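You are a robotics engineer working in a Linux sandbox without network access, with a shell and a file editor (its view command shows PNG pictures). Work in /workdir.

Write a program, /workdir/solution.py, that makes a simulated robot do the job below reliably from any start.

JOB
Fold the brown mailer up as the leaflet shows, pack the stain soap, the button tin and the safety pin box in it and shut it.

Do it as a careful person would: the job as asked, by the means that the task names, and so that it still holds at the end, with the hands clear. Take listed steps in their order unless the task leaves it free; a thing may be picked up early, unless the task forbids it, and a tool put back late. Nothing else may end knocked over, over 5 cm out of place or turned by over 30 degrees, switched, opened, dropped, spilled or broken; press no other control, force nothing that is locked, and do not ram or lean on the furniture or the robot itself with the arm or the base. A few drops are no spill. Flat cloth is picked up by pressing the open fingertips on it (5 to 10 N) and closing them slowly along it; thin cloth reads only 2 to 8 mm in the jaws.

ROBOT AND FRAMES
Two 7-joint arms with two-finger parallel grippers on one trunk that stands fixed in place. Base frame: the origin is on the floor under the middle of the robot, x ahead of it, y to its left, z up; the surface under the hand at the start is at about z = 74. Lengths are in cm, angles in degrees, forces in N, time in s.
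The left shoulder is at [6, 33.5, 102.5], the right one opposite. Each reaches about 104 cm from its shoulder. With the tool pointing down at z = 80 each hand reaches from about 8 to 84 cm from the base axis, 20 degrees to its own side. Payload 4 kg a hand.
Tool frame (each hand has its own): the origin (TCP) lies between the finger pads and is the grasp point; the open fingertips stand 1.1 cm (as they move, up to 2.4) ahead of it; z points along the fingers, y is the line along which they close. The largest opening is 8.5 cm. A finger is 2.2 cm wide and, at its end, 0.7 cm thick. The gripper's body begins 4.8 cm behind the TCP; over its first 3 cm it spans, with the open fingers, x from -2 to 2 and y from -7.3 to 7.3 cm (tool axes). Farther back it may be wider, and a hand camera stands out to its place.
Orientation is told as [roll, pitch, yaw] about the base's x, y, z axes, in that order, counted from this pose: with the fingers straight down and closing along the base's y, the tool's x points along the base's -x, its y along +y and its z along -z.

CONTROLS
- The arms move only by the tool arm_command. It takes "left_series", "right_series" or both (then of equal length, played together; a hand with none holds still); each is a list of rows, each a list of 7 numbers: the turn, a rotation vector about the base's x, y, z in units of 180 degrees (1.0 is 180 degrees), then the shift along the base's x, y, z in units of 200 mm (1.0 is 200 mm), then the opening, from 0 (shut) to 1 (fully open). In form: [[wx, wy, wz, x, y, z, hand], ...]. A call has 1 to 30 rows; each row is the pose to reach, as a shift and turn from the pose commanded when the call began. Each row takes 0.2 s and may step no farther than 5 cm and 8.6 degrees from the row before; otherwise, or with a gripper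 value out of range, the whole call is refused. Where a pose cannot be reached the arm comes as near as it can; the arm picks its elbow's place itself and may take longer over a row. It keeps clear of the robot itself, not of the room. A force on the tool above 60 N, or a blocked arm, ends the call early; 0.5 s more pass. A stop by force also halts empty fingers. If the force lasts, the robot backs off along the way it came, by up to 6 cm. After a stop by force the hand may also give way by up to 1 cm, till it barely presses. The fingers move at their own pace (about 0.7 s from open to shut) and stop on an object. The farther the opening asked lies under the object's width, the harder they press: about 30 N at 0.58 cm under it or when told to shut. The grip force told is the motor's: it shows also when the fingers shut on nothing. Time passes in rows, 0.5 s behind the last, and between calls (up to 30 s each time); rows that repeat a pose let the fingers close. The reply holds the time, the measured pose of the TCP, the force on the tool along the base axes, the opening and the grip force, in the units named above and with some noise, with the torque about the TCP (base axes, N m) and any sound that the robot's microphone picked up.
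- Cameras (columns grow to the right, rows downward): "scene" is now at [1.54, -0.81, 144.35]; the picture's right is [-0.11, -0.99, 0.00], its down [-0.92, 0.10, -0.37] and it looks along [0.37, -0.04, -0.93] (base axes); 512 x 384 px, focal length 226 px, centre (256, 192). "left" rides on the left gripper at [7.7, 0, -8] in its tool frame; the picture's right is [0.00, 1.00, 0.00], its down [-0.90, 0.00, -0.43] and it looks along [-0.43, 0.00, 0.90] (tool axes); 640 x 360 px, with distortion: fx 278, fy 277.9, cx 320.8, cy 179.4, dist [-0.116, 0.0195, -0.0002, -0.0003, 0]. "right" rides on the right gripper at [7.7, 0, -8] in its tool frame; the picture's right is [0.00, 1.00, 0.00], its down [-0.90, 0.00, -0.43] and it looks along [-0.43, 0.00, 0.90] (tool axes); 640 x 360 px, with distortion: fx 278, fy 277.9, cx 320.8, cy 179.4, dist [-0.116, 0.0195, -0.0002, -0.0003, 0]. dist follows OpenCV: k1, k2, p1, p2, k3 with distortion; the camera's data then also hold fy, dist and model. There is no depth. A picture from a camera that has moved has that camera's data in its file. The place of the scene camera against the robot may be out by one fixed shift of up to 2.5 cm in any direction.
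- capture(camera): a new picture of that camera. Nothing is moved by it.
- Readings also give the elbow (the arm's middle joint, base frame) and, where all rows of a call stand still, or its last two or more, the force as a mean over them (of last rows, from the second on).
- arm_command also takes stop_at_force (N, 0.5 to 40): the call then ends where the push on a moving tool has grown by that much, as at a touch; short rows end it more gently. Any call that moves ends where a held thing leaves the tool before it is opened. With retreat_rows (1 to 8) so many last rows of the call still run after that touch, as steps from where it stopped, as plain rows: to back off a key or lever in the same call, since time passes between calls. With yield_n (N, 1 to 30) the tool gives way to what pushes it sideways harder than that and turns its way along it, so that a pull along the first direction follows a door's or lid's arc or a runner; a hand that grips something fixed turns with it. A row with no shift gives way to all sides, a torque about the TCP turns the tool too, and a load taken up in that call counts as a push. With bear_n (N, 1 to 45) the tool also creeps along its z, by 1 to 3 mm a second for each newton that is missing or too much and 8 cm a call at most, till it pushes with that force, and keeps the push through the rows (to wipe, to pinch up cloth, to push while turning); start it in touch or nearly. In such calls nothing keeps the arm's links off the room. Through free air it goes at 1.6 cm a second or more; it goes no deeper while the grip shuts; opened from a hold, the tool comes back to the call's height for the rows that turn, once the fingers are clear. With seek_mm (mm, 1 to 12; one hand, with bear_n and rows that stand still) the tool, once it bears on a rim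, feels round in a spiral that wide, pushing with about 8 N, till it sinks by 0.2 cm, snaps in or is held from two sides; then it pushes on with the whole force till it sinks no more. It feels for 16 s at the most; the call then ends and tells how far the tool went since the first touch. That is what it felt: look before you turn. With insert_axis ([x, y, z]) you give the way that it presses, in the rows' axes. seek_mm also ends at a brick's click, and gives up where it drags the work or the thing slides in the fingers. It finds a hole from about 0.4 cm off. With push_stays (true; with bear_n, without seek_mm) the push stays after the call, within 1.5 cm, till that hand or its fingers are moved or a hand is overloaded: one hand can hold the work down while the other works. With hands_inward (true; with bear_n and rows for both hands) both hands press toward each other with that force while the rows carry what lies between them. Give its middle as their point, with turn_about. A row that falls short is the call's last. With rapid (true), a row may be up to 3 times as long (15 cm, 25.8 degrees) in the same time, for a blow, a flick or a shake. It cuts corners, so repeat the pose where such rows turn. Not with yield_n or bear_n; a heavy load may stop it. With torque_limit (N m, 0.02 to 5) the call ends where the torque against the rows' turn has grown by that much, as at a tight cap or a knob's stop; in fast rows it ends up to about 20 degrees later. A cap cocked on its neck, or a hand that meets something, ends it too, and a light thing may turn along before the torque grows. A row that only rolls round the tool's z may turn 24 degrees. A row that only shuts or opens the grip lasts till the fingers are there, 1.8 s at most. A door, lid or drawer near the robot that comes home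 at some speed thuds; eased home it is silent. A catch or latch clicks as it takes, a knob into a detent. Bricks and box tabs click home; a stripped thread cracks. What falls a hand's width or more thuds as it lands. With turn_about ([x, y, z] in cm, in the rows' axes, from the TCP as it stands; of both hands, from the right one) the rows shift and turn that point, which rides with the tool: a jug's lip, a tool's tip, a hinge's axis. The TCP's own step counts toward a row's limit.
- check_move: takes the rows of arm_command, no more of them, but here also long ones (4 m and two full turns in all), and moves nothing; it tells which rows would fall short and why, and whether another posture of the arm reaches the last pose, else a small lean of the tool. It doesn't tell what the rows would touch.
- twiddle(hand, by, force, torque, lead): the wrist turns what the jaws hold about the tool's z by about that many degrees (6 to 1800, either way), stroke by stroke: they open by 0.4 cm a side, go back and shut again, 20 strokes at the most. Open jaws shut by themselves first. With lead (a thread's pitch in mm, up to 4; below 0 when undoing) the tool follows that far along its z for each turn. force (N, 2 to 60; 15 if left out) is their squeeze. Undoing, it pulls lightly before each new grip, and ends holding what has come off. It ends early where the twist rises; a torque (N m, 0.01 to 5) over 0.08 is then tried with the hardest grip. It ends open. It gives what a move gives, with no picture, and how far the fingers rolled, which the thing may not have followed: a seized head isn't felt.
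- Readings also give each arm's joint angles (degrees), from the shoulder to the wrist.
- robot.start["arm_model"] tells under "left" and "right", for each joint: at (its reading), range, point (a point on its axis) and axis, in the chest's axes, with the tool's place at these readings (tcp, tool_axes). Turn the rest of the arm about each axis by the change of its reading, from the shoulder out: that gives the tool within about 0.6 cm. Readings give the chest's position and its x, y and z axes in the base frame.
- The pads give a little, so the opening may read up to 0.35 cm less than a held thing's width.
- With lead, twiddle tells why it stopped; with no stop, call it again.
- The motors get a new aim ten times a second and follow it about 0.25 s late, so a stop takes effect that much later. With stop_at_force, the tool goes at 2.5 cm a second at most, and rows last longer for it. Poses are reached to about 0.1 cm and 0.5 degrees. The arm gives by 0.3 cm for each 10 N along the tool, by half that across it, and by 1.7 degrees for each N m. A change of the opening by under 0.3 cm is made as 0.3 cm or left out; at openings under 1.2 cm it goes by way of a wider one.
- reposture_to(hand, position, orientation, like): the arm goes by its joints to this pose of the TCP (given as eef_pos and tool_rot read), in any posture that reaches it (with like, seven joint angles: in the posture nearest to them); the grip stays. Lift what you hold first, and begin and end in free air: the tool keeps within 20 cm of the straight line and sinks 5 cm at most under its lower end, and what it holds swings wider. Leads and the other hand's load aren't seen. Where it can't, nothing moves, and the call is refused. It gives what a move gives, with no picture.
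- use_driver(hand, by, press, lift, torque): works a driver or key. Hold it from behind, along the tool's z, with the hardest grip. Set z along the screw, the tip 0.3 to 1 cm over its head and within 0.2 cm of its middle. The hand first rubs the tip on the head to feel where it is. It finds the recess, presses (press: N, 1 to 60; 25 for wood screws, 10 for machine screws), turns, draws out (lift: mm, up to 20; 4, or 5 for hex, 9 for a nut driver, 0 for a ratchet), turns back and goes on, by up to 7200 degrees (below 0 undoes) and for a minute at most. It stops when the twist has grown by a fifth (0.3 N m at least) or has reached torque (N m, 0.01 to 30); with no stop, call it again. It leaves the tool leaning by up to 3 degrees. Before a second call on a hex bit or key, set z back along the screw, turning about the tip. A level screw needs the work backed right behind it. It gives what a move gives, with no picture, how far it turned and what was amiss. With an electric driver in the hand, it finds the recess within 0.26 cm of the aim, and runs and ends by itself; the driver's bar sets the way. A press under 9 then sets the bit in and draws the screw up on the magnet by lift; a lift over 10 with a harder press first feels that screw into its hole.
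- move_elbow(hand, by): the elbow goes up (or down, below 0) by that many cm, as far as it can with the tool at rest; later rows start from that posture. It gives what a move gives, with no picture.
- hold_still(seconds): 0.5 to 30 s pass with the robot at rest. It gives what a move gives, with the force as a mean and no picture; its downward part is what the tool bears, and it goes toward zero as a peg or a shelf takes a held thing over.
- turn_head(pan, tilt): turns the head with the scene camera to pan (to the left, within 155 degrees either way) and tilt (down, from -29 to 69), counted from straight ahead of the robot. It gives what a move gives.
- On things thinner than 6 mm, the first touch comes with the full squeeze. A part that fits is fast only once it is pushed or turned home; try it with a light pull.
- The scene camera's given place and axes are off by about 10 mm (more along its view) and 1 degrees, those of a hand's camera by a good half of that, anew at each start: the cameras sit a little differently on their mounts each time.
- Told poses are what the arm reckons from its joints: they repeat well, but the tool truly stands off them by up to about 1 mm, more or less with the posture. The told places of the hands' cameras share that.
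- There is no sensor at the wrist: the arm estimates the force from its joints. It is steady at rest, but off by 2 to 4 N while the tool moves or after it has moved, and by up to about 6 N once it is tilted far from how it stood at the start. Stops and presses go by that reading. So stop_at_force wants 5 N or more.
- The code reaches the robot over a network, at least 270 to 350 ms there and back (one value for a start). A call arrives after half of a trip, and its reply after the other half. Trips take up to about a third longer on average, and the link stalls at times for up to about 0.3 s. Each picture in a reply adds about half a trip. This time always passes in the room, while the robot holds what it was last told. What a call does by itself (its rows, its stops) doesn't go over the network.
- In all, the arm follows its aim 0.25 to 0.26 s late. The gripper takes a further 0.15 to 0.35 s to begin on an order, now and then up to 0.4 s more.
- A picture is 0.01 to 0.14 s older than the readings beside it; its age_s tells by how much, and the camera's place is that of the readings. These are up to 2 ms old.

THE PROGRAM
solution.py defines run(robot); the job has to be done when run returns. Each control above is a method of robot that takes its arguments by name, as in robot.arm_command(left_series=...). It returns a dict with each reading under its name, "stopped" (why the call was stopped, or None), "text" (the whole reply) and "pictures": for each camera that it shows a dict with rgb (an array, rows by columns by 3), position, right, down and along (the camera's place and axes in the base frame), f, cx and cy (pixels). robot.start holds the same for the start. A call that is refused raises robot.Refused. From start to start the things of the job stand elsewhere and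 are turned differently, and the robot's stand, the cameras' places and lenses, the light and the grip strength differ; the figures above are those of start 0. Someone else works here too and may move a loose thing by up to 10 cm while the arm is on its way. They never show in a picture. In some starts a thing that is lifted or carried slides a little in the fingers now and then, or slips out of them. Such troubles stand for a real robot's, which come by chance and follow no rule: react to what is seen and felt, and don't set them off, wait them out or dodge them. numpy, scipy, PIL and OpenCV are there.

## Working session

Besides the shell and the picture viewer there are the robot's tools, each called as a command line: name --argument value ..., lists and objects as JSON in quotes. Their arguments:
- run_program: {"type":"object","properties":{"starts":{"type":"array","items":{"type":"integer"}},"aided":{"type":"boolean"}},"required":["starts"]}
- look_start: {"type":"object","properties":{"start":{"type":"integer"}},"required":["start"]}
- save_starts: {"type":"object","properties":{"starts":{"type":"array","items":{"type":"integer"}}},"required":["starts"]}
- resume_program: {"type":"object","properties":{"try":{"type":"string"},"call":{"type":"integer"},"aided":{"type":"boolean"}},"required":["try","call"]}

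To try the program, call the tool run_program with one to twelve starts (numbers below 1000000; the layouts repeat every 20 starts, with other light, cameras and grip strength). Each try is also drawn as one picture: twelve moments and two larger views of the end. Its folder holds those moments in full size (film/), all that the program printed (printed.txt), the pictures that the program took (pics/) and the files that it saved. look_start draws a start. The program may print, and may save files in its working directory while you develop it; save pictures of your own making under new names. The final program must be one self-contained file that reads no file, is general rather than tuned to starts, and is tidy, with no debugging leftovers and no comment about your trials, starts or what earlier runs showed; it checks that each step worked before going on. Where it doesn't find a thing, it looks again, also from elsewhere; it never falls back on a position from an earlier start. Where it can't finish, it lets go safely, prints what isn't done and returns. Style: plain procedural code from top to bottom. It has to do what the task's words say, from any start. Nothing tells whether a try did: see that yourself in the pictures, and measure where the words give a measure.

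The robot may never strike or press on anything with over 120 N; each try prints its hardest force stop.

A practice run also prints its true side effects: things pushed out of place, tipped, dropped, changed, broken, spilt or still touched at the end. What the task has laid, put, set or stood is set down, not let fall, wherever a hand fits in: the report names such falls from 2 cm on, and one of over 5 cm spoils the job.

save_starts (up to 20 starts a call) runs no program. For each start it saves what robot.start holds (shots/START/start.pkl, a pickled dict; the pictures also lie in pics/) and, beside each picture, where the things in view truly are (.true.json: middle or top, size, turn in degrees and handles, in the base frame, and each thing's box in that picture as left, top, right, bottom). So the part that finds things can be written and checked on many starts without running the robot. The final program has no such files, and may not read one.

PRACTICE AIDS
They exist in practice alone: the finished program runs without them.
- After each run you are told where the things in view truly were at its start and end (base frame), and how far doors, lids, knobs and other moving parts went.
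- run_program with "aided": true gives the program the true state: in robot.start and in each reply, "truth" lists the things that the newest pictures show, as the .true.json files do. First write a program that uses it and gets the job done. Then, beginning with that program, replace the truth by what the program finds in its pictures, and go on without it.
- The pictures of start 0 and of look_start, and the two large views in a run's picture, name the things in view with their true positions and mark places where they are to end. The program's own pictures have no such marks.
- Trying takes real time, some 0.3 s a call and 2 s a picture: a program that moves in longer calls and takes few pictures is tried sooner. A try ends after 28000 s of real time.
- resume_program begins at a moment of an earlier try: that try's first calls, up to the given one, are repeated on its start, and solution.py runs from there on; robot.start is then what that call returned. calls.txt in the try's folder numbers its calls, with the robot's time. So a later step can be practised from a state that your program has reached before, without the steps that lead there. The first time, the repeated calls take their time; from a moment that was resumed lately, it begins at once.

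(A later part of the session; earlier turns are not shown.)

```bash
cd /workdir; cat src/c_fold.py
```

```text
# ---------------------------------------------------------------- folding

def slide(x, beside):
    """Drags the mailer by both flat side flaps until it lies square at x."""
    goal = vec(x, best_place(x, beside), 0)

    def finger(side, z):
        ahead = model['x'] - 13.5 * side * sin(model['yaw'])
        return upon(0, 13.5 * side, z, lean(np.interp(ahead, [20, 30], [30, 8]), 14 * side, 90 * side))

    for _ in range(5):
        start = vec(model['x'], model['y'], model['yaw'])
        if np.all(abs(goal - start) < (1, 1.3, 4)):
            return
        lag = .15 * (goal - start) + np.clip(goal - start, (-.3, -.3, -2), (.3, .3, 2))
        way = best_way(start, goal) + [goal + lag]
        ready((90, 5), (-90, 20))
        move({side: [finger(side, 16), finger(side, 1.3)] for side in NAME})
        move({side: [finger(side, -.45)] for side in NAME}, speed=.5)
        paths = {side: [] for side in NAME}
        for place in way:
            model.update(zip(('x', 'y', 'yaw'), place))
            for side in NAME:
                paths[side].append(finger(side, -.45))
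        move(paths, speed=.9)
        move({side: [finger(side, 1.3)] for side in NAME}, speed=.6)
        move({side: [finger(side, 16)] for side in NAME})
        rest(LEFT, RIGHT)
        model.update(zip(('x', 'y', 'yaw'), goal))
        look()
    raise Stuck('the blank does not slide into place')


def slide_near():
    """Near the table's edge there is room for a hand behind the lid."""
    slide(max(now['edge'] + 10.5, 31), (0,))


def working_x():
    return min(43, now['edge'] + 20)


def slide_back():
    """Further back there is room for the hands in front of the mailer and beside it."""
    slide(working_x(), (-25.5, 36))


def feel_edge(side, rotation, crease, outward, radius):
    """Feels for the table and for a flat flap's free edge with the side of the shut fingers.

    Returns a function for poses on the edge's arc about the crease: at an angle, pressed in by bite,
    and with the fingertips drop below the edge.
    """
    def beside(distance, z):
        return at(*(crease + outward * (distance + PAD_WIDE)), z, rotation)

    go(side, [beside(radius + .9, 14), beside(radius + .9, 1)])
    go(side, [beside(radius + .9, -.25)] * 3, speed=.4)
    floor = fingertip(side)[2] - .04
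    if floor > .2:
        raise Stuck('the fingers came down on something')
    go(side, [beside(radius + .9, floor)])
    for depth in (.35, .65, .95, 1.25):
        go(side, [beside(radius - depth, floor)] * 3, speed=.4)
        edge = (fingertip(side)[:2] - crease) @ outward - PAD_WIDE
        if edge - (radius - depth) > .25:
            return lambda angle, bite, drop=0: beside(edge - radius + (radius - bite) * cos(angle),
                                                      floor + max(0, (radius - bite) * sin(angle) - drop))
    raise Stuck('the edge of the card is not felt')


def first_lift(side, arc, keys):
    """Raises a flat flap by friction on its edge, first a little and then far enough to leave a gap under it."""
    go(side, [arc(0, .3)] * 2 + [arc(angle, .3) for angle in (*range(1, 12), 11)]
       + [arc(9, .15), arc(6, 0), arc(3, -.5), arc(2, -1), arc(0, -1)])
    go(side, [arc(0, -.3)] + [arc(*keys[0])] * 3 + [arc(*key) for key in through(keys, 9)])
    go(side, [arc(20, .3), arc(10, 0), arc(6, -.8), arc(0, -.8)], speed=1)


def hold_behind_front():
    """Holds the floor down with the right hand leaning out of the way of the back wall and of the left arm."""
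    press(RIGHT, -1.8, -1.5, lean(-22, -14, 32), .5, 26, 10)


def pinch(side, what):
    if not .03 < grip(side, 0) < .6:
        raise Stuck(f'the {what} is not in the fingers')


def start_lid():
    """Lifts the tuck's edge off the table, pinches it and pulls the back wall up by it, which starts that crease."""
    def clasping(back, lid, width, gap=0):
        edge = outside('tuck', {'back': back, 'lid': lid}, 28.6, 2)[0] + vec(gap, 0, 0)
        rotation = lean(np.interp(back + lid, [9, 65, 110], [12, 22, -20]), 0, 90)
        return at(*edge, rotation, width / STROKE, vec(0, -max(width, CARD) / 2, -2.2))

    now['creases'] = 'back', 'lid'
    slide_near()
    ready((60, 10), (-60, 30))
    go(LEFT, [at(24, 4, 24, lean(0, 0, 30))])
    if model['back'] + model['lid'] < 5:
        press(RIGHT, 6.5, -4, lean(5, -15, -60), .6, 22)
        arc = feel_edge(LEFT, lean(0, 0, 0), vec(11.95, -4), vec(1, 0), 16.65)
        first_lift(LEFT, arc, [(0, .3), (10, .33), (19, .36), (29, .4)])
        move({side: [raised(now[side], 10)] for side in NAME})
        model.update(back=0, lid=9)
    hold_behind_front()
    first = max(model['back'], 0), model['lid'], STROKE
    steep = first[0], max(65 - first[0], first[1]), 3.5
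    go(LEFT, [raised(clasping(*first, 1.2), 6)] * 2)
    go(LEFT, [clasping(*first, 1.2)] + [clasping(*key) for key in through([first, steep], 24)], speed=1.5)
    go(LEFT, [clasping(*steep[:2], width) for width in (2.5, 1.5, 0)])
    pinch(LEFT, 'tuck')
    go(LEFT, [clasping(*key, 0) for key in through([steep[:2], (65, 38), (36, 36)], 15)])
    grip(LEFT, 3)
    go(LEFT, [drawn_back(now[LEFT], 7)])
    rest(LEFT)
    lift_off(RIGHT, 12)
    model.update(back=32, lid=32)
    look()
    return model['back'] > 15 and model['back'] + model['lid'] > 40


def way_under_lid():
    """The fingertips come down behind the lid and slide in under it, while the wrist keeps off the room's wall."""
    keys = (12, 16, 26, 0), (28.5, 0, 25, 0), (28.5, 0, 1, 0), (25, 0, 1, 10), (22, 0, 1, 16), (18, 0, 1.2, 24), (14, 0, 1.6, 32)
    return [at(u, v, z, lean(tilt, 0, 180)) for u, v, z, tilt in keys]


def start_front():
    """Holds the front wall flat and lifts the rest of the blank, which starts the front wall's crease."""
    def lifting(angle):
        pivot, rotation = vec(-5.65, 0, 0), turn([0, -1, 0], angle)
        point, normal = outside('back', {'back': 35}, 8.2, 0)
        return against(pivot + rotation @ (point - pivot), rotation @ normal, lean(37, 0, 180))

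    now['creases'] = 'front', 'back', 'lid'
    slide_near()
    ready((180, 5), (-90, 20))
    press(RIGHT, -6.9, 0, lean(-10, -8, -90), 0, 28)
    way_in = way_under_lid()
    go(LEFT, way_in[:3])
    go(LEFT, way_in[3:] + [lifting(angle) for angle in (*range(3, 55, 3), 54)], speed=1)
    go(LEFT, [lifting(angle) for angle in range(50, 9, -8)] + way_in[:1:-1], speed=2)
    go(LEFT, way_in[1::-1])
    rest(LEFT)
    go(RIGHT, [raised(now[RIGHT], 4)], speed=.5)
    lift_off(RIGHT, 12)
    model['front'] = 22
    look()
    return model['front'] > 12


def fold_back():
    def pushing(back):
        rotation = lean(np.interp(back, [60, 140], [37, 25]), 0, 180)
        return against(*outside('back', {'back': back}, 10.75, 0), rotation)

    now['creases'] = 'back', 'lid'
    slide_near()
    ready((180, 5), (0, 15))
    hold_behind_front()
    way_in = way_under_lid()
    go(LEFT, way_in[:3])
    go(LEFT, way_in[3:], speed=1)
    go(LEFT, [pushing(back) for back in (*range(40, 147, 5), 147)])
    wait(20)
    go(LEFT, [pushing(back) for back in range(140, 55, -10)] + way_in[:1:-1], speed=2)
    go(LEFT, way_in[1::-1])
    rest(LEFT)
    lift_off(RIGHT, 12)
    model.update(back=70, lid=-12)
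    look()
    return model['back'] > 57


def fold_front():
    v = -2

    def tool(angle):
        return lean(np.interp(angle, [45, 110], [0, -25]), 0, 0)

    def pushing(angle):
        if angle > 80:
            return against(*outside('front', {'front': angle}, -10.45, v), tool(angle))
        point = outside('front', {'front': angle}, -11.9 + np.interp(angle, [30, 60], [.5, 0]), v)[0]
        return at(*point - vec(0, 0, np.clip(point[2] - .25, 0, 1.4)), tool(angle), 0, vec(-PAD_WIDE, 0, 0))

    now['creases'] = 'front',
    slide_back()
    ready((270, 10), (0, 20))
    press(LEFT, 1.7, 2.5, lean(3, 22, 270), 0, 30)
    go(RIGHT, [at(-13.8, -17, 18, tool(0)), at(-13.8, v, 12, tool(0)), at(-13.8, v, .25, tool(0))])
    go(RIGHT, [pushing(angle) for angle in (*range(12, 60, 3), *range(60, 141, 5), 140)], speed=1)
    wait(8)
    go(RIGHT, [pushing(angle) for angle in range(130, 59, -10)] + [at(-12, v, 12, tool(0)), at(-11, -17, 18, tool(0))])
    rest(RIGHT)
    lift_off(LEFT)
    model['front'] = 72
    look()
    return model['front'] > 55


def hold_floor(side):
    press(side, 0, .7 * side, lean(0, 12 * side, 270 * side), .75, 30, 16)


def fold_ears(side):
    names = now['creases'] = ('front ear', side), ('back ear', side)
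    slide_back()
    ready(*(((125, -5), (-270, 15)) if side == LEFT else ((270, 10), (-125, 15))))
    hold_floor(-side)
    for end, name in zip((-1, 1), names):
        if model[name] > 40:
            continue
        rotation = lean(-5 * end, 45 * side, 125 * side)

        def pushing(angle, gap=0):
            return against(*outside(name, {'front': 68, 'back': 68, name: angle}, 7.8 * end, 12.7 * side, gap), rotation)

        go(side, [at(10.5 * end, 20 * side, 10, rotation), at(10.5 * end, 18 * side, 3, rotation), pushing(0, 3)]
           + [pushing(angle) for angle in range(0, 146, 5)])
        wait(8)
        go(side, [pushing(angle) for angle in range(135, 69, -20)]
           + [at(3 * end, 17 * side, 4, rotation), at(3 * end, 20 * side, 10, rotation)])
        model[name] = 85
    rest(side)
    lift_off(-side)
    look()
    return min(model[name] for name in names) > 40


def flap_point(side, outer, top, inner, u, distance):
    """The underside of a side flap, distance from the inner wall's crease."""
    folds = {('outer', side): outer, ('top', side): top, ('inner', side): inner}
    return outside(('inner', side), folds, u, (16.3 + distance) * side)


def raise_side(side):
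    """Lifts a side flap by its edge, which creases its top, and then pushes its outer wall up from below."""
    upright, slanted = lean(0, 0, 90 * side), lean(0, 48 * side, 90 * side)
    names = ('outer', side), ('top', side), ('inner', side)

    def spot(outer, roll, distance):
        return flap_point(side, outer, roll - min(15, roll / 2), min(15, roll / 2), 0, distance)

    def on_edge(outer, roll):
        point = spot(outer, roll, 6.15)[0]
        point -= .3 * unit(point - vec(0, 9.3 * side, 0))
        return at(0, point[1] + PAD_WIDE * side, max(.15, point[2] - .8), upright)

    def on_face(outer, roll, distance=2):
        return against(*spot(outer, roll, distance), slanted)

    now['creases'] = names[:2]
    if side == RIGHT and model['outer', side] < 8:
        slide_back()
    ready(*(((90, -4), (-270, 15)) if side == LEFT else ((270, 10), (-90, 10))))
    hold_floor(-side)
    if sum(model[name] for name in names) < 25:
        arc = feel_edge(side, upright, vec(0, 9.3 * side), vec(0, side), 13.15)
        first_lift(side, arc, [(0, .28), (10, .3), (19, .42), (28, .72)])
        go(side, [on_edge(0, 8)] * 2 + [on_edge(*key) for key in through([(0, 8), (10, 20), (15, 32), (12, 55), (6, 92)], 5)]
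           + [on_edge(2, 70), on_edge(0, 50), at(0, 23.5 * side, 4, upright)])
    else:
        go(side, [at(0, 24 * side, 14, upright), at(0, 24 * side, 4, upright)])
    go(side, [upon(0, v * side, z, lean(0, tilt * side, 90 * side)) for v, z, tilt in
              ((22.8, .6, 15), (21.2, .15, 32), (19.2, .15, 48))], speed=1.5)
    go(side, [on_face(*key) for key in through([(3, 42, 2.2), (25, 50, 2), (55, 55, 2), (88, 60, 2)], 6)]
       + [on_face(70, 55), on_face(55, 48), on_face(35, 40), at(0, 22 * side, 10, slanted), at(0, 22 * side, 19, upright)])
    rest(side)
    lift_off(-side)
    model.update(zip(names, (42, 40, 5)))
    look()
    return model[names[0]] > 25 and model[names[1]] + model[names[2]] > 15


def on_ears(side, angle, height):
    """The fingertips on the slanted corners of both ears, for front and back walls that stand at this angle."""
    u = 5.65 + 5.2 * cos(angle) - 3.9 * sin(angle)
    z = .15 + 5.2 * sin(angle) + 3.9 * cos(angle) + height
    v = np.interp(angle, [66, 80], [9.3, 9.0]) * side
    return at(0, v, z, lean(0, 0, 270 * side), 2 * (u - PAD_THICK) / STROKE)


def squeeze_ears(side, angles):
    """Pulls the front and back walls upright by pressing their ears down."""
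    for angle in angles:
        go(side, [on_ears(side, angle, -.3)] * 4, speed=.4)


WALL_U = {LEFT: -.5, RIGHT: 0}


def wall_tool(side, roll=0):
    """The tool's turn for pinching a side wall, its camera clear of the lid."""
    upright = compose(0, -15, 180) if side == LEFT else compose(0, 0, 0)
    return box_axes() @ turn([1, 0, 0], -side * roll) @ upright


def on_wall(side, z, width, roll=0, gap=0):
    """The fingers on either side of a side wall, the outer one gap short of where the upright wall belongs."""
    return at(WALL_U[side], (9.45 + gap - max(width, .9) / 2) * side, z, wall_tool(side, roll), width / STROKE)


def inner_finger(side, point, roll, width, offset=0):
    """The pose that puts the pad of the finger nearer the middle of the box offset short of this point."""
    position, rotation, opening = at(*point, wall_tool(side, roll), width / STROKE)
    across = rotation[:, 1] * np.sign(rotation[:, 1] @ box_axes()[:, 1] * side)
    return [position + across * (width / 2 + offset), rotation, opening]


def push_side(side, keys):
    """Pushes a raised side flap on with one fingertip."""
    go(side, [inner_finger(side, flap_point(side, outer, fold / 2, fold / 2, WALL_U[side], 4)[0], roll, 7, offset)
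              for outer, fold, roll, offset in keys], speed=1)


def roll_inner(side):
    """Rolls the inner wall over the ears."""
    def clasping(outer, fold, height):
        inside = flap_point(side, outer, fold / 2, fold / 2, WALL_U[side], 4.5)[0]
        span = outside(('outer', side), {('outer', side): outer}, WALL_U[side], (9.3 + height) * side)[0] - inside
        return inner_finger(side, inside, np.degrees(np.arctan2(-span[2], span[1] * side)), np.linalg.norm(span))

    push_side(side, [(58, 90, 32, .3), (65, 100, 30, 0)])
    for key in ((75, 108, 3.4), (86, 115, 3), (90, 128, 2.5), (90, 140, 2.2), (90, 160, 2)):
        go(side, [clasping(*key)] * 3, speed=1)
        if reading(side, 'wrist_force')[2] > 16:
            raise Stuck('the inner wall jams')


def pinch_wall(side):
    """Pinches the inner wall to the outer one, which brings its tabs over the floor's slots."""
    for z, width in ((1.1, 3.2), (1.1, 2.4), (1.25, 1.6), (1.4, .85), (1.4, 0)):
        go(side, [on_wall(side, z, width)] * 4)
    for _ in range(3):
        if reading(side, 'gripper_width') < 1.05:
            break
        go(side, [on_wall(side, 1.4, 0, roll) for roll in (6, -6, 6, 0, 0)])
    go(side, [on_wall(side, 1.4, 3.5, gap=.5)] * 5)


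def seat_wall(side):
    """Presses on a double wall's top, which clicks its tabs into the floor's slots."""
    def above(z):
        return at(-1.5, 8.9 * side, z, lean(0, 0, 270 if side == LEFT else -90))

    go(side, [on_wall(side, 9, 3.5, gap=.5), above(9)] + [above(8)] * 3)
    go(side, [above(5.75)] * 3, speed=.4)
    go(side, [above(9), at(-3, 14 * side, 20, now[side][1])])


def double_wall(side):
    """Turns a raised side flap into a double wall, while the other hand keeps the front and back walls upright."""
    if side == RIGHT:
        go(LEFT, [on_ears(LEFT, 66, 10), on_ears(LEFT, 66, 1), on_ears(LEFT, 66, 1)])
        squeeze_ears(LEFT, (66, 72, 78))
    else:
        go(RIGHT, [at(-2, -20, 18, lean(0, 0, 0), .45)] + [on_wall(RIGHT, 9, 3.8, gap=1.3)] * 3)
        go(RIGHT, [on_wall(RIGHT, 2, 3.8, gap=1.3)], speed=1)
        go(RIGHT, [on_wall(RIGHT, 2, 0)] * 5)
        go(LEFT, [at(-2, 22, 22, lean(-10, 15, 180), .8)])
    go(side, [inner_finger(side, vec(WALL_U[side], v * side, z), 45, 7, .65) for v, z in ((21, 17), (19, 9))])
    push_side(side, [(45, 55, 45, .65), (52, 75, 38, .65)])
    if side == RIGHT:
        squeeze_ears(LEFT, (84, 90, 95, 89.5))
    roll_inner(side)
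    if side == RIGHT:
        squeeze_ears(LEFT, (87,))
    pinch_wall(side)
    go(-side, [[now[-side][0] + vec(0, 0, 1), None, .35]] * 4)
    lift_off(-side, 12)


def roll_side(side):
    """Makes a side wall and locks it. One that stands but has not clicked is pinched and pressed anew."""
    now['creases'] = ('outer', side), ('top', side), ('inner', side)
    ready(*(((180, -25), (0, 15)) if side == LEFT else ((270, 10), (0, 40))))
    if side == LEFT or model['outer', side] < 80:
        double_wall(side)
    else:
        go(side, [on_wall(side, 20, 5, gap=6), on_wall(side, 9, 5, gap=.9)])
        go(side, [on_wall(side, 1.4, 5, gap=.9)], speed=1)
        pinch_wall(side)
    seat_wall(side)
    rest(side)
    model.update({'front': 88, 'back': 88, ('outer', side): 89, ('top', side): 88, ('inner', side): 92,
                  ('front ear', side): 90, ('back ear', side): 90})
    now['creases'] = ('outer', side),
    look()
    return now['clicks'] >= 2 and model['outer', side] > 80


def hold_front(side):
    """Pinches the front wall."""
    rotation = lean(0, 8 * side, 270 * side)
    go(side, [at(-5.75, 4 * side, 13, rotation, .3), at(-5.75, 4 * side, 3.2, rotation, .3)])
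    pinch(side, 'front wall')


def release_front(side):
    grip(side, 2.5)
    go(side, [drawn_back(now[side], 12)])
    rest(side)


def bring_tray():
    """Slides the folded tray, by its front wall, to where both hands reach it well."""
    def in_place():
        return np.all(abs(goal - vec(model['x'], model['y'], model['yaw'])) < (2.5, 2.5, 5))

    goal = vec(working_x(), best_place(working_x(), (-14, 30)), 0)
    if not in_place():
        ready((270, 10), (-240, 10))
        hold_front(LEFT)
        model.update(zip(('x', 'y', 'yaw'), goal))
        go(LEFT, [at(-5.75, 4, 3.2, lean(0, 8, 270))], speed=1)
        release_front(LEFT)
        look()
    return in_place()


def bend_tuck():
    """Pinches the tuck from the side and rolls it over."""
    def pinching(angle, opening, out=0):
        rotation, shift = panel_frames({**model, 'tuck': angle})['tuck']
        return at(*(rotation @ vec(26.5, -5.6 - out, CARD / 2) + shift), aim([0, -1, 0], -rotation[:, 0]), opening)

    now['creases'] = 'tuck',
    start = max(model['tuck'], 0)
    ready((270, 10), (0, 10))
    hold_front(LEFT)
    go(RIGHT, [pinching(start, .4, 16)])
    go(RIGHT, [pinching(start, .4, 10), pinching(start, .4)])
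    pinch(RIGHT, 'tuck')
    go(RIGHT, [pinching(angle, 0) for angle in np.linspace(start, 142, 28)])
    pinch(RIGHT, 'tuck')
    go(RIGHT, [pinching(angle, 0) for angle in np.linspace(142, 72, 10)])
    go(RIGHT, [pinching(72, .25)] * 4 + [pinching(72, .25, 12), at(0, -22, 22, lean(0, 0, 0), .4)])
    rest(RIGHT)
    release_front(LEFT)
    model['tuck'], now['creases'] = 78, ()
    look()
    return True


def bend_wing(side):
    name, rotation = ('wing', side), lean(-5, 48 * side, 125 * side)

    def pushing(angle, gap=0):
        folds = {**model, 'lid': model['lid'] + np.interp(angle, [0, 25, 90, 147], [0, 12, 1, -8]), name: angle}
        return against(*outside(name, folds, 15.25, 11.6 * side, gap), rotation)

    now['creases'] = name,
    ready(*(((125, -5), (-270, 15)) if side == LEFT else ((270, 10), (-125, -5))))
    hold_front(-side)
    u = outside('lid', model, 15.25, 0)[0][0] + 3.5
    go(side, [at(u, 23 * side, 19, rotation), at(u, 21 * side, 17, rotation), at(u, 17 * side, 11, rotation), pushing(0, 2)]
       + [pushing(angle) for angle in (*range(0, 148, 7), 147)])
    wait(8)
    go(side, [pushing(angle) for angle in range(140, 59, -20)] + [at(2, 17 * side, 11, rotation), at(2, 21 * side, 17, rotation)])
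    rest(side)
    release_front(-side)
    model[name] = 82
    look()
    return model[name] > 66
```

```bash
cd /workdir; cat src/d_pack.py src/e_run.py; cat dev/dbg.py; cat dev/e35.py; cat dev/ed.py; cat mk.sh res.sh
```

```text
# ---------------------------------------------------------------- the goods

GOODS = {'stain soap': (6.2, 3.8, 1.7), 'button tin': (4.8, 4.8, 1.7), 'safety pin box': (5.6, 3.4, 1.6)}
COMPASS = np.array([(cos(angle), sin(angle)) for angle in range(0, 360, 15)])


def is_round(name):
    return GOODS[name][0] == GOODS[name][1]


def good_corners(name, place, inset=0):
    """The upper rim of a thing at a place, which is the x, y and z of its foot and its yaw."""
    length, width, height = GOODS[name]
    rim = COMPASS if is_round(name) else np.array([(1, 1), (1, -1), (-1, -1), (-1, 1)])
    points = np.array([(a * (length / 2 - inset), b * (width / 2 - inset), height) for a, b in rim])
    return points @ turn([0, 0, 1], place[3]).T + place[:3]


def faces(name):
    """What a patch in a picture may show, as the insets and depths of its rims: the top, with the sides, or the label."""
    if is_round(name):
        return [(0, 0)], [(0, 0), (0, .7)]
    return [(0, 0)], [(0, 0), (0, GOODS[name][2])], [(.32, 0)]


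def hull_of(mask):
    return cv2.convexHull(cv2.findNonZero(mask.astype(np.uint8)))[:, 0]


def good_outlines(name, view):
    """The hulls of the patches that may be this thing's top face."""
    red, blue, light = view['tint'][..., 0], view['tint'][..., 2], view['rgb'].min(axis=2)
    colour = {'stain soap': (red < -.08) & (blue < -.25), 'button tin': (red > .25) & (red + np.minimum(blue, .1) > .3) & (blue > -.3),
              'safety pin box': (red < .05) & (blue > .16)}[name] & (view['rgb'].max(axis=2) > 25)
    count, patches = cv2.connectedComponents(cv2.dilate(colour.astype(np.uint8), np.ones((3, 3))))
    sizes, hulls = np.bincount(patches[colour], minlength=count), []
    for k in [k for k in np.argsort(-sizes)[:4] if sizes[k] > 30]:
        hulls.append(hull_of(colour & (patches == k)))
        if not is_round(name):
            within = cv2.fillConvexPoly(np.zeros(light.shape, np.uint8), hulls[-1], 1) > 0
            brightest = within & (light >= np.percentile(light[within], 95))
            white = abs(view['tint'] - np.median(view['tint'][brightest], axis=0)).max(axis=2) < .12
            labels = cv2.connectedComponents((white & (light > .62 * light[brightest].mean())).astype(np.uint8))[1]
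            if labels[brightest].any():
                hulls.append(hull_of(labels == np.bincount(labels[brightest])[1:].argmax() + 1))
    return hulls


def fit_good(name, sightings, guess, level=.6, trust=.5):
    """The place that best matches these sightings (view, hull, face), and the misfit left, in cm.

    The thing is expected to lie level cm above the table, and trust weighs that against the views.
    """
    def misfit(place):
        gaps = []
        for view, hull, face in sightings:
            pixels = project(view, model, np.vstack([good_corners(name, place, inset) - (0, 0, depth) for inset, depth in face]))
            scale = np.linalg.norm(place[:3] - view['eye']) / view['f']
            gaps += list(((pixels @ COMPASS.T).max(axis=0) - (hull @ COMPASS.T).max(axis=0) - 1.1) * scale)
        return np.r_[gaps, trust * (place[2] - TABLE - level), 1e-3 * (place[3] - guess[3])]

    found = least_squares(misfit, guess, loss='soft_l1', f_scale=.15, x_scale=(1, 1, 1, 10), ftol=1e-4)
    return found.x, np.sqrt(np.mean(found.fun ** 2))


def spot_good(name, view):
    """Finds a thing in one view and notes its place. Returns the place and the sighting, or None twice."""
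    eye, axes, focal = camera(view, model)
    best, least = (None, None), .35
    for hull in good_outlines(name, view):
        rays = np.c_[(hull - np.array(VIEW_SIZE) / 2) / focal, np.ones(len(hull))] @ axes.T
        ground = eye[:2] + rays[:, :2] * (TABLE + 2.3 - eye[2]) / np.minimum(rays[:, 2:], -.05)
        middle, size, angle = cv2.minAreaRect(ground.astype(np.float32))
        if 2 < min(size) and 3.5 < max(size) < 9:
            for face in faces(name):
                place, misfit = fit_good(name, [(view, hull, face)], vec(*middle, TABLE + .6, angle + 90 * np.argmax(size)))
                if misfit < least and -2.5 < place[2] - TABLE < 5:
                    best, least = (place, (view, hull, face)), misfit
                    now['goods'][name] = place
    return best


def spot_among_goods(name):
    view = take_view(RIGHT)
    return {good: spot_good(good, view) for good in GOODS}[name]


def on_mailer(points):
    """Points of the base frame in the mailer's frame."""
    return (points - box_origin()) @ box_axes()


def is_inside(place):
    return bool(np.all(abs(on_mailer(place[:3])[:2]) < (5.6, 8.6)))


def find_good(name):
    """Looks for a thing on the table and in the mailer, from one viewpoint after another."""
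    for x, y, yaw in ((15, -30, 0), (14, 0, 0), (26, -20, 0), (27, -30, -180), (15, -20, -90), (20, -45, -30)):
        go(RIGHT, [[vec(now['edge'] + x, model['y'] + y, TABLE + 27), compose(0, 0, yaw), 1]])
        place, _ = spot_among_goods(name)
        if place is not None:
            return place
    raise Stuck(f'the {name} is not to be seen')


# ---------------------------------------------------------------- packing

# Balls that cover the hand and its wrist: their middles in tool axes, and their radii.
HAND = np.array([(8, 0, -10, 2.5), (5.5, 2.5, -15.5, 3), (5.5, -2.5, -15.5, 3), (-3, 0, -10.5, 3), (0, 0, -31, 5.5),
                 (0, 5, -8, 2.2), (0, -5, -8, 2.2), (0, 4.2, -3, 1.5), (0, -4.2, -3, 1.5)])
SLANT = 18
CARRY_HEIGHT = 4.4
PORCH = -12.5


def path_room(path):
    """The least room on a path of the right hand, in cm: from the mailer, the wall and the joints' limits."""
    angles, card, margins = reading(RIGHT, 'joint angles'), outline_points(model)[0], []
    for pose in plan_rows({RIGHT: path}, 4)[RIGHT]:
        angles = follow(RIGHT, angles, pose)
        balls = pose[0] + HAND[:, :3] @ pose[1].T
        gaps = np.minimum(np.linalg.norm(balls[:, None] - card, axis=2).min(axis=1), now['edge'] + 51 - balls[:, 0])
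        margins += [*(gaps - HAND[:, 3]), *(angles - JOINT_RANGE[0]) / 5, *(JOINT_RANGE[1] - angles) / 5]
    return min(margins)


def goods_room(name, points):
    """How far each of these points is from the other goods, seen from above."""
    rims = [good_corners(good, place)[:, :2].astype(np.float32) for good, place in now['goods'].items() if good != name]
    return np.array([min([9] + [-cv2.pointPolygonTest(rim, (x, y), True) for rim in rims]) for x, y, _ in points])


def grasp_pose(place, yaw, width):
    """The fingertips around a thing and down on what it lies on; the tool slants toward its camera."""
    rotation = turn([0, 0, 1], yaw) @ compose(0, -SLANT, 0)
    return at(*on_mailer(place[:3] + vec(0, 0, PAD_WIDE * sin(SLANT))), rotation, min(1, (width + 1.6) / STROKE))


def way_down(grasp):
    far = drawn_back(grasp, 13)
    return [raised(now[RIGHT], max(0, 22 - fingertip(RIGHT)[2])), raised(far, 10), far]


def best_grasp(name, place):
    """The room, yaw and width of the grasp with most room. A box is taken by its ends only where it must be."""
    grasps = []
    for quarter, yaw in enumerate(np.arange(place[3] % 180 - 360, 60, 30 if is_round(name) else 90)):
        if yaw > -290:
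            width = GOODS[name][1 - quarter % 2]
            pose = grasp_pose(place, yaw, width)
            pads = place[:3] + [pose[1] @ (x, (width / 2 + y) * side, 0) for x in (-1, 1) for y in (.8, 1.7) for side in NAME]
            room = min(path_room(way_down(pose) + [pose]), 2 * goods_room(name, pads).min(), 2.5)
            grasps.append((min(room, .3 if width > GOODS[name][1] else 9) - abs(yaw) / 2000, yaw, width))
    return max(grasps)


def close_in(name, place):
    """Comes down toward a thing until a far and a near view agree on it. Returns the grasp and its width."""
    for _ in range(4):
        (_, yaw, width), sightings = best_grasp(name, place), []
        go(RIGHT, [[*pose[:2], 1] for pose in way_down(grasp_pose(place, yaw, width))])
        for tolerance in (3, 1.2):
            seen, sighting = spot_among_goods(name)
            if seen is None:
                raise Stuck(f'the {name} is out of sight')
            slew = 0 if is_round(name) else (seen[3] - place[3] + 90) % 180 - 90
            moved = np.linalg.norm(seen[:2] - place[:2]) > tolerance or abs(slew) > 8 * tolerance
            place, yaw = seen, yaw + slew
            if moved:
                break
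            sightings.append(sighting)
            if len(sightings) == 2:
                return grasp_pose(fit_good(name, sightings, place)[0], yaw, width), width
            go(RIGHT, [[*drawn_back(grasp_pose(place, yaw, width), 5)[:2], 1]])
    raise Stuck(f'the {name} does not stay in one place')


def carry(width, path, **options):
    go(RIGHT, path, loaded=True, **options)
    if not -.5 < reading(RIGHT, 'gripper_width') - width < .4:
        raise Stuck('the thing is not in the fingers')


def pick(name, place):
    """Feels for what a thing lies on and grips it just above that. Returns the width that is gripped."""
    pose, width = close_in(name, place)
    go(RIGHT, [drawn_back(pose, 3)] * 3)
    go(RIGHT, [drawn_back(pose, -1.2)], speed=.3, stop_at_force=9)
    if (pose[0] - now[RIGHT][0]) @ pose[1][:, 2] > 1:
        raise Stuck('the fingers came down on something')
    go(RIGHT, [drawn_back(now[RIGHT], .45)] * 2)
    grip(RIGHT, 0)
    carry(width, [drawn_back(now[RIGHT], 1)])
    return width


def in_lane(v, z):
    """The slanted tool on its line down into the mailer, which passes under the open lid's flaps."""
    return at(1.8 - z * np.tan(np.radians(SLANT)), v, z, lean(-SLANT, 0, 0))


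def way_to_porch(name, lane):
    """A low path for the held thing to the front of the mailer that passes beside the other goods, not over them."""
    slanted, (u, v, _), held = lean(-SLANT, 0, 0), fingertip(RIGHT), now[RIGHT][1]
    porch = at(PORCH, lane, CARRY_HEIGHT, slanted)
    if abs(v) < 9 and abs(u) < 6:
        return [drawn_back(now[RIGHT], 8), in_lane(v, 9.5), at(PORCH, v, 9.5, slanted), porch]
    lift = at(u, v, CARRY_HEIGHT, held)
    ways = [[lift, at(u + step * cos(angle), v + step * sin(angle), CARRY_HEIGHT, rotation),
             at(PORCH, corner, CARRY_HEIGHT, slanted), porch]
            for step, angle in ((0, 0), (8, 0), (8, 45), (8, 90), (8, 135), (8, 180), (14, 180))
            for rotation in (held, slanted) for corner in (max(v, -16), lane)]

    def score(way):
        track = np.array(through([pose[0] + 1.7 * pose[1][:, 2] for pose in way], 8))
        beside_mailer = np.linalg.norm(np.maximum(abs(on_mailer(track)[:, :2]) - (5.8, 9.5), 0), axis=1)
        room = min(path_room(way), beside_mailer[16:].min() - 4, track[:, 0].min() - now['edge'] - 1.5, 1.5)
        return (3 * room + np.minimum(goods_room(name, track), 5).mean() + np.minimum(beside_mailer, 6).mean()
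                - .01 * np.linalg.norm(np.diff(track, axis=0), axis=1).sum())

    return max(ways, key=score)


def set_down():
    """Lowers what the right hand holds until it lands, lets go of it and draws back."""
    go(RIGHT, [raised(now[RIGHT], .2 - fingertip(RIGHT)[2])], speed=.3, stop_at_force=7)
    grip(RIGHT, min(STROKE, reading(RIGHT, 'gripper_width') + .7))
    go(RIGHT, [drawn_back(now[RIGHT], 12)])


def fetch(name, place, u, v):
    """Brings a thing into the mailer. One that was taken by its ends is first laid down and taken anew."""
    slanted = lean(-SLANT, 0, 0)
    width = pick(name, place)
    carry(width, way_to_porch(name, v), speed=3)
    if width > GOODS[name][1]:
        set_down()
        return fetch(name, find_good(name), u, v)
    if not locate([take_view(LEFT)]):
        raise Stuck('the mailer is not to be seen')
    carry(width, [at(PORCH, v, 9.5, slanted), in_lane(v, 9.5), at(min(u, .8), v, 3, slanted), at(u, v, 3, slanted)])
    set_down()


def look_inside(name):
    """Finds the mailer and a thing on its floor. Returns the thing's corners in the mailer's frame."""
    go(RIGHT, [at(-3.5, 0, 16, lean(0, 0, 0), 1)])
    view = take_view(RIGHT)
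    locate([take_view(LEFT), view])
    place, sighting = spot_good(name, view)
    if place is None or not is_inside(place):
        raise Stuck(f'the {name} is not in the mailer')
    return on_mailer(good_corners(name, fit_good(name, [sighting], place, CARD, 5)[0]))


def nudge(corners, side):
    """Pushes a thing along the floor to one end of the mailer, with the shut fingers."""
    u, reach = corners[:, 0].mean(), corners[:, 1] * side

    def beside(gap, z):
        return at(u + .3 - z * np.tan(np.radians(SLANT)), (reach.min() - 1.25 - gap) * side, z, lean(-SLANT, 0, 0))

    way = 7.3 - reach.max()
    go(RIGHT, [beside(.3, 12)] * 3 + [beside(.3, .9)], speed=3)
    go(RIGHT, [beside(-way, .9)] * 2 + [beside(.5 - way, .9)], speed=.5)
    go(RIGHT, [beside(.5 - way, 12)])


def lies_well(name, corners):
    """Whether a thing lies square in the mailer and behind the way of the tuck."""
    return corners[:, 0].min() > -4.7 and np.ptp(corners[:, 1]) < GOODS[name][1] + 1.5


def pack(name, u, v, side):
    """Sets a thing down in the mailer and, unless side is 0, pushes it on toward that end."""
    ready((230, 5), (0, 15))
    place = find_good(name)
    if not is_inside(place):
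        fetch(name, place, u, v)
    corners = look_inside(name)
    if not lies_well(name, corners) and best_grasp(name, now['goods'][name])[0] > 0:
        fetch(name, now['goods'][name], u, v)
        corners = look_inside(name)
    for _ in range(2):
        if side and (corners[:, 1] * side).max() < 6.7:
            nudge(corners, side)
            corners = look_inside(name)
    go(RIGHT, [at(-5, -20, 21, lean(0, 0, 0), 1)])
    return True


# ---------------------------------------------------------------- shutting

def lid_point(name, lid, tuck, u, gap=0):
    return outside(name, {'back': 90.5, 'lid': lid, 'tuck': tuck}, u, 0, gap)[0]


def hold_tray():
    """Presses on the left wall's top with both fingertips, clear of the lid's way."""
    def above(v, z):
        return at(-2.2, v, z, lean(0, 20, 270), .45)

    go(LEFT, [above(14, 19), above(10.4, 11)] + [above(9.85, 7.8)] * 3)
    go(LEFT, [above(9.85, 5.9)] * 3, speed=.4)


def crease_lid():
    """Pushes the lid most of the way over from behind, after which it rests half shut."""
    rotation = lean(0, -20, -270)

    def pushing(lid, gap=0):
        return upon(*(lid_point('lid', lid, 0, 21.4, gap) + vec(PAD_THICK, 0, 0)), rotation)

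    start = model['lid'] - 4
    u = lid_point('lid', start, 0, 22.9, 3)[0]
    go(RIGHT, [at(u, -20, 20, rotation), pushing(start, 2.5)]
       + [pushing(lid) for lid in np.arange(start, 72, 2)] + [pushing(72)] * 2
       + [pushing(lid) for lid in range(70, 30, -8)] + [pushing(34, 3)])


def clasping_lid(lid, tuck, upright=0, height=0):
    """One fingertip on the lid's back and the other on the tuck's face; upright turns the tool to the vertical."""
    back = lid_point('lid', lid, tuck, 18.4)
    span = back - lid_point('tuck', lid, tuck, 26.2)
    tilt = np.degrees(np.arctan2(-span[2], span[0])) * (1 - upright)
    width = np.linalg.norm(span) * (1 - upright) + 6 * upright
    middle = back - vec(cos(tilt), 0, -sin(tilt)) * width / 2
    return at(*(middle + vec(0, 0, height)), lean(tilt, 0, -270), width / STROKE)


def shut():
    now['creases'] = 'lid',
    ready((270, 10), (-270, -25))
    hold_tray()
    if model['lid'] < 30:
        crease_lid()
    else:
        go(RIGHT, [at(-3, -10, 22, lean(0, 0, -270))])
    go(RIGHT, [clasping_lid(46, 70, 0, 6)] + [clasping_lid(46, 70, 0, 3)] * 2)
    go(RIGHT, [clasping_lid(46, 70), clasping_lid(48, 74)], speed=1)
    keys = (48, 74), (55, 120), (62, 122), (68, 118)
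    for leg in zip(keys, keys[1:]):
        go(RIGHT, [clasping_lid(*key) for key in through(leg, 8)] + [clasping_lid(*leg[1])])
        if reading(RIGHT, 'wrist_force')[2] > 12:
            raise Stuck('the lid jams')
    go(RIGHT, [clasping_lid(68 + 5 * share, 118, share) for share in np.linspace(0, 1, 9)])
    go(RIGHT, [clasping_lid(lid, 118, 1) for lid in range(73, 93)])
    wait(8)
    down = fingertip(RIGHT)[2] < 6.8
    lift_off(RIGHT, 14)
    go(LEFT, [drawn_back(now[LEFT], 10)])
    rest(LEFT)
    model.update({'lid': 89, 'tuck': 90, ('wing', LEFT): 90, ('wing', RIGHT): 90})
    look()
    return down and model['lid'] > 74


# ---------------------------------------------------------------- the job

def let_go():
    """Opens the fingers a little and draws both hands back and up, out of the work."""
    if now['task'].startswith('packing') and reading(RIGHT, 'gripper_width') > 3 and now[RIGHT][2] == 0:
        set_down()
    for side in NAME:
        now[side] = [*measured(side), min(1, float(reading(side, 'gripper_width')) / STROKE + .2)]
        with suppress(Stuck):
            go(side, [now[side]] * 4 + [drawn_back(now[side], 6 * (fingertip(side)[2] < 18))], speed=2)
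        with suppress(Stuck):
            go(side, [raised(now[side], max(0, 20 - fingertip(side)[2]))])


def attempt(task, step, *arguments):
    """Runs a step until its own check passes."""
    now.update(task=task, creases=(), clicks=0)
    for _ in range(4):
        try:
            if step(*arguments):
                return
        except Stuck as trouble:
            print(f'{task}: {trouble}')
            let_go()
            rest(LEFT, RIGHT)
            look()
    raise Stuck('it failed four times')


def begin(robot):
    now.clear()
    now.update(robot=robot, reply=robot.start, task='finding the mailer', creases=(), clicks=0, goods={})
    model.clear()
    model.update(dict.fromkeys(PANELS, 0), x=40, y=15, yaw=0)
    for side in NAME:
        now[side] = [*measured(side), 1]


def steps():
    return [('lifting the lid', start_lid),
            ('creasing the front wall', start_front),
            ('folding the back wall', fold_back),
            ('folding the front wall', fold_front),
            ('folding the left ears', fold_ears, LEFT),
            ('folding the right ears', fold_ears, RIGHT),
            ('raising the right wall', raise_side, RIGHT),
            ('raising the left wall', raise_side, LEFT),
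            ('rolling the right wall', roll_side, RIGHT),
            ('rolling the left wall', roll_side, LEFT),
            ('moving the tray', bring_tray),
            ('bending the tuck', bend_tuck),
            ('bending the right wing', bend_wing, RIGHT),
            ('bending the left wing', bend_wing, LEFT),
            ('packing the stain soap', pack, 'stain soap', .8, -2.6, RIGHT),
            ('packing the button tin', pack, 'button tin', 1.5, 2.2, LEFT),
            ('packing the safety pin box', pack, 'safety pin box', -1.2, .3, 0),
            ('shutting the lid', shut)]


def run(robot):
    begin(robot)
    try:
        survey()
        for step in steps():
            attempt(*step)
    except (Stuck, robot.Refused) as trouble:
        let_go()
        print(f"Not done, from {now['task']} on: {trouble}")


# ================================================================ DEBUG
import pickle, base64, time as _time, traceback
np.set_printoptions(precision=2, suppress=True, linewidth=200)
_print, _log = print, open('log.txt', 'w')
def print(*a):
    _print(*a, file=_log, flush=True); s = ' '.join(map(str, a))
    if DBG.get('loud') or s.startswith(('Not done', 'end', 'Traceback')) or s.startswith(now['task'] + ':') or s.startswith('RETRY'): _print(s[:1500 if s[0] == 'T' else 170])
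DBG = {'n': 0, 'truth': {}, 'resume': None, 'quiet': False}
SH = {'front wall': 'front', 'back wall': 'back', 'lid': 'lid', 'tuck flap': 'tuck'}
for _s, _a in NAME.items():
    for _b, _c in (('front ear', 'front ear'), ('back ear', 'back ear'), ('outer wall', 'outer'), ('wall top', 'top'), ('inner wall', 'inner'), ('lid wing', 'wing')):
        SH[_a + ' ' + _b] = (_c, _s)
def _short(k): return k[0].upper() if isinstance(k, str) else ('l' if k[1] > 0 else 'r') + ''.join(w[0] for w in k[0].split())
class Proxy:
    def __init__(s, r): s.r = r; s.Refused = r.Refused; s.start = dict(r.start)
    def __getattr__(s, name):
        def call(**k):
            DBG['n'] += 1
            rep = getattr(s.r, name)(**k)
            for t in rep.get('truth') or []:
                DBG['truth'][t['name'].replace('brown mailer ', '')] = t
            txt = rep.get('text', '')
            if 'heard' in txt or name == 'arm_command' and (rep.get('stopped') or 'heard' in txt or 'out of reach' in txt) and ('left the tool' not in str(rep.get('stopped')) or 'pack' in now['task']) and ('as much as' not in str(rep.get('stopped')) or 'heard' in txt):
                h = [l for l in txt.split('\n') if 'heard' in l or 'out of reach' in l]
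                print(f"   [{DBG['n']}] {str(rep.get('stopped'))[:110]} {' '.join(h)[:160]}")
            if name == 'arm_command' and DBG.get('v'):
                now['reply'] = rep
                hs = [h for h in NAME if NAME[h] + '_series' in k or np.linalg.norm(reading(h, 'wrist_force')) > 6]
                x = ''
                if DBG['v'] > 1 and min(fingertip(h)[2] for h in hs) < 14:
                    DBG['n'] += 1; T = {t['name'].replace('brown mailer ', ''): t for t in s.r.capture(camera='scene')['truth']}
                    x = ' '.join(f"{_short(SH[k])}={T[k]['now']:.0f}" for k in SH if k in T and abs(T[k]['now'] - DBG.get(('v', k), 0)) > .6)
                    DBG.update({('v', k): T[k]['now'] for k in SH if k in T})
                    m = T.get('brown mailer')
                    if m: x += f" box{(box_axes().T @ (vec(*m['centre']) - box_origin()))[:2].round(1)}{m['yaw'] + 90 - model['yaw']:.0f}"
                print(f"    {DBG['n']} " + ' '.join(f"{NAME[h][0]}{fingertip(h).round(2)}F{(box_axes().T @ reading(h, 'wrist_force')).round().astype(int)}" + (f"q{reading(h, 'joint angles').round().astype(int)}" if DBG.get('q') else '') for h in hs), x)
            return rep
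        return call
def report(tag=''):
    T = DBG['truth']; m = T.get('brown mailer')
    s = ' '.join(f"{_short(SH[k])}={T[k]['now']:.0f}" + (f"({model[SH[k]]:.0f})" if abs(T[k]['now'] - model[SH[k]]) > 4 else '')
                 for k in SH if k in T and (abs(T[k]['now'] - DBG.get(('was', k), 0)) > 2.5 or abs(T[k]['now'] - model[SH[k]]) > 8))
    for k in SH:
        if k in T and abs(T[k]['now'] - DBG.get(('was', k), 0)) > 2.5: DBG['was', k] = T[k]['now']
    s += ' |' + ''.join(f" {_short(k)}{model[k]:.0f}" for k in SH.values() if abs(model[k] - DBG.get(('m', k), 0)) > 1.5)
    DBG.update({('m', k): model[k] for k in SH.values() if abs(model[k] - DBG.get(('m', k), 0)) > 1.5})
    if 0: s = ' '.join(f"{_short(k)}={model[k]:.0f}" for k in SH.values() if abs(model[k]) > 2)
    e = f" err {model['x'] - m['centre'][0]:.2f} {model['y'] - m['centre'][1]:.2f} {(model['yaw'] - m['yaw'] - 90 + 180) % 360 - 180:.1f}" if m else ''
    print(f"  {tag}[{DBG['n']}] {model['x']:.1f} {model['y']:.1f} {model['yaw']:.1f}{e} sh{DBG.get('share', 0):.2f} {s}")
def peek(tag, *cams):
    DBG['truth'] = {}
    for c in cams or ('scene',): now['robot'].capture(camera=c)
    report(tag + ' ')
    print('     ' + ' '.join(f"{NAME[h][0]}{fingertip(h)} F{(box_axes().T @ reading(h, 'wrist_force')).round()} w{reading(h, 'gripper_width')}" for h in NAME))
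_look, _fit, _attempt, _survey, _begin = look, fit, attempt, survey, begin
def fit(*a):
    r = _fit(*a); DBG['share'] = r[1]; return r
def look(*a):
    DBG['truth'] = {}
    try: _look(*a)
    finally: report()
def survey():
    if DBG['resume']: return
    _survey(); report('survey '); print('  edge', now['edge'])
def begin(robot):
    _begin(Proxy(robot))
    if DBG['resume']:
        m, n, DBG['n'], DBG['first'], now['robot'].start['arm_model'] = pickle.loads(base64.b64decode(DBG['resume']))
        model.update(m); now.update(n)
        for h in NAME: now[h] = [*measured(h), n[h][2]] if np.linalg.norm(measured(h)[0] - n[h][0]) > .5 else n[h]
class Halt(BaseException): pass
def attempt(task, *a):
    if DBG.get('first'):
        if task != DBG['first']: return
        DBG['first'] = None
    if task == DBG.get('last'): raise Halt()
    if task in DBG.get('vs', {}): DBG['v'] = DBG['vs'][task]
    print(f"{task} @{DBG['n']} t={now['reply']['time_s']:.0f}")
    pickle.dump((model, {k: v for k, v in now.items() if k not in ('robot', 'reply')}, DBG['n'], task, now['robot'].start['arm_model']), open(f"state_{DBG['n']}.pkl", 'wb'))
    def step(*b):
        ok = a[0](*b)
        if not ok: print(f"RETRY {task} @{DBG['n']}")
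        return ok
    return _attempt(task, step, *a[1:])
_run = run
def run(robot):
    try: _run(robot)
    except Halt: pickle.dump((model, {k: v for k, v in now.items() if k not in ('robot', 'reply')}, DBG['n'], DBG.get('last'), now['robot'].start['arm_model']), open(f"state_{DBG['n']}.pkl", 'wb'))
    except Exception: print(traceback.format_exc()[-1500:])
    print(f"end @{DBG['n']} t={now['reply']['time_s']:.0f}")
_spot = spot_good
def spot_good(name, view):
    p, s = _spot(name, view); t = DBG['truth'].get(name)
    if name not in now['task']: return p, s
    if p is not None and t and np.linalg.norm(p[:2] - t['centre'][:2]) < .7 and not is_inside(p): return p, s
    if p is None: print(f"   [{DBG['n']}] {name}: none", t and t['centre'])
    else: print(f"   [{DBG['n']}] {name}: {p} mis {fit_good(name, [s], p)[1]:.2f}" + (f" err {p[:3] - [*t['centre'][:2], t['foot_top_z'][0]]} {(p[3] - t['yaw'] + 90) % 180 - 90:.0f} tilt {t['tilt']}" if t else '') + (f" box {on_mailer(p[:3])}" if is_inside(p) else ''))
    return p, s
def tr():
    T = {t['name'].replace('brown mailer ', ''): t for t in now['robot'].capture(camera='scene').get('truth') or []}
    return T
def trs(*names):
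    T = tr(); m = T.get('brown mailer'); inv = {v: k for k, v in SH.items()}
    return ' '.join(f"{_short(n)}={T[inv[n]]['now']:.1f}" if inv[n] in T else f"{_short(n)}=?" for n in names) + (f" box{(box_axes().T @ (vec(*m['centre']) - box_origin()))[:2].round(1)}{(m['yaw'] + 90 - model['yaw'] + 180) % 360 - 180:.0f}" if m else '')
def fs(h): return f"{NAME[h][0]}{fingertip(h).round(2)}F{(box_axes().T @ reading(h, 'wrist_force')).round().astype(int)}"
def tr():
    T = {}
    for c in ('scene', 'left', 'right'):
        T.update({t['name'].replace('brown mailer ', ''): t for t in now['robot'].capture(camera=c).get('truth') or []})
    return T
def run(robot):
    DBG['loud'] = 1
    begin(robot); now['task'] = 'x'
    side = RIGHT
    now[RIGHT] = rest_pose(RIGHT, 0); now[LEFT] = rest_pose(LEFT, 270)
    def st(tag): print(tag, fs(LEFT), reading(LEFT, 'gripper_width'), trs('front', 'back', ('outer', side), ('front ear', side), ('back ear', side), ('front ear', LEFT), ('back ear', LEFT)))
    print(model['front'], model['back'], model['front ear', LEFT], model['back ear', LEFT])
    go(LEFT, [on_ears(LEFT, 66, 10), on_ears(LEFT, 66, 1), on_ears(LEFT, 66, 1)]); st('above')
    for a in (66, 72, 78):
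        squeeze_ears(LEFT, (a,)); st(a)
    go(side, [inner_finger(side, vec(WALL_U[side], v * side, z), 45, 7, .65) for v, z in ((21, 17), (19, 9))])
    push_side(side, [(45, 55, 45, .65), (52, 75, 38, .65)]); st('pushed')
    for a in (84, 90, 95, 89.5):
        squeeze_ears(LEFT, (a,)); st(a)
import re
A,B,C,D,E=['/workdir/src/'+n for n in('a_base.py','b_see.py','c_fold.py','d_pack.py','e_run.py')]
def sub(f,a,b,n=1):
    s=open(f).read(); assert s.count(a)==n,(f,a,s.count(a)); open(f,'w').write(s.replace(a,b))
def fn(f,name,new):
    """replace top-level function"""
    s=open(f).read(); m=re.search(r'^def '+name+r'\(.*?(?=^\S|\Z)(?<=\n)',s[:],re.S|re.M)
    i=s.index('def '+name+'(') if s.startswith('def '+name+'(') else s.index('\ndef '+name+'(')+1
    m=re.compile(r'\n(?=\S)').search(s,i); j=m.end() if m else len(s)
    open(f,'w').write(s[:i]+(new.strip('\n')+'\n'+('\n\n' if m else '') if new.strip() else '')+s[j:])
#!/bin/sh
# ./mk.sh [extra files] -> sol.py (final program) and solution.py (with extras appended)
cat src/[a-e]_*.py > sol.py; cat sol.py "$@" > solution.py; python3 -m py_compile solution.py
#!/bin/sh
# ./res.sh <run number> <call> [extra files] : build solution.py that resumes from a saved state
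f=$(find runs/$1* -name "state_$2.pkl" | head -1); r=$1; shift; shift
python3 -c "import base64,sys; print('DBG[\"resume\"] =', base64.b64encode(open('$f','rb').read()))" > dev/_state.py
./mk.sh dev/dbg.py dev/_state.py "$@"; echo $f
```

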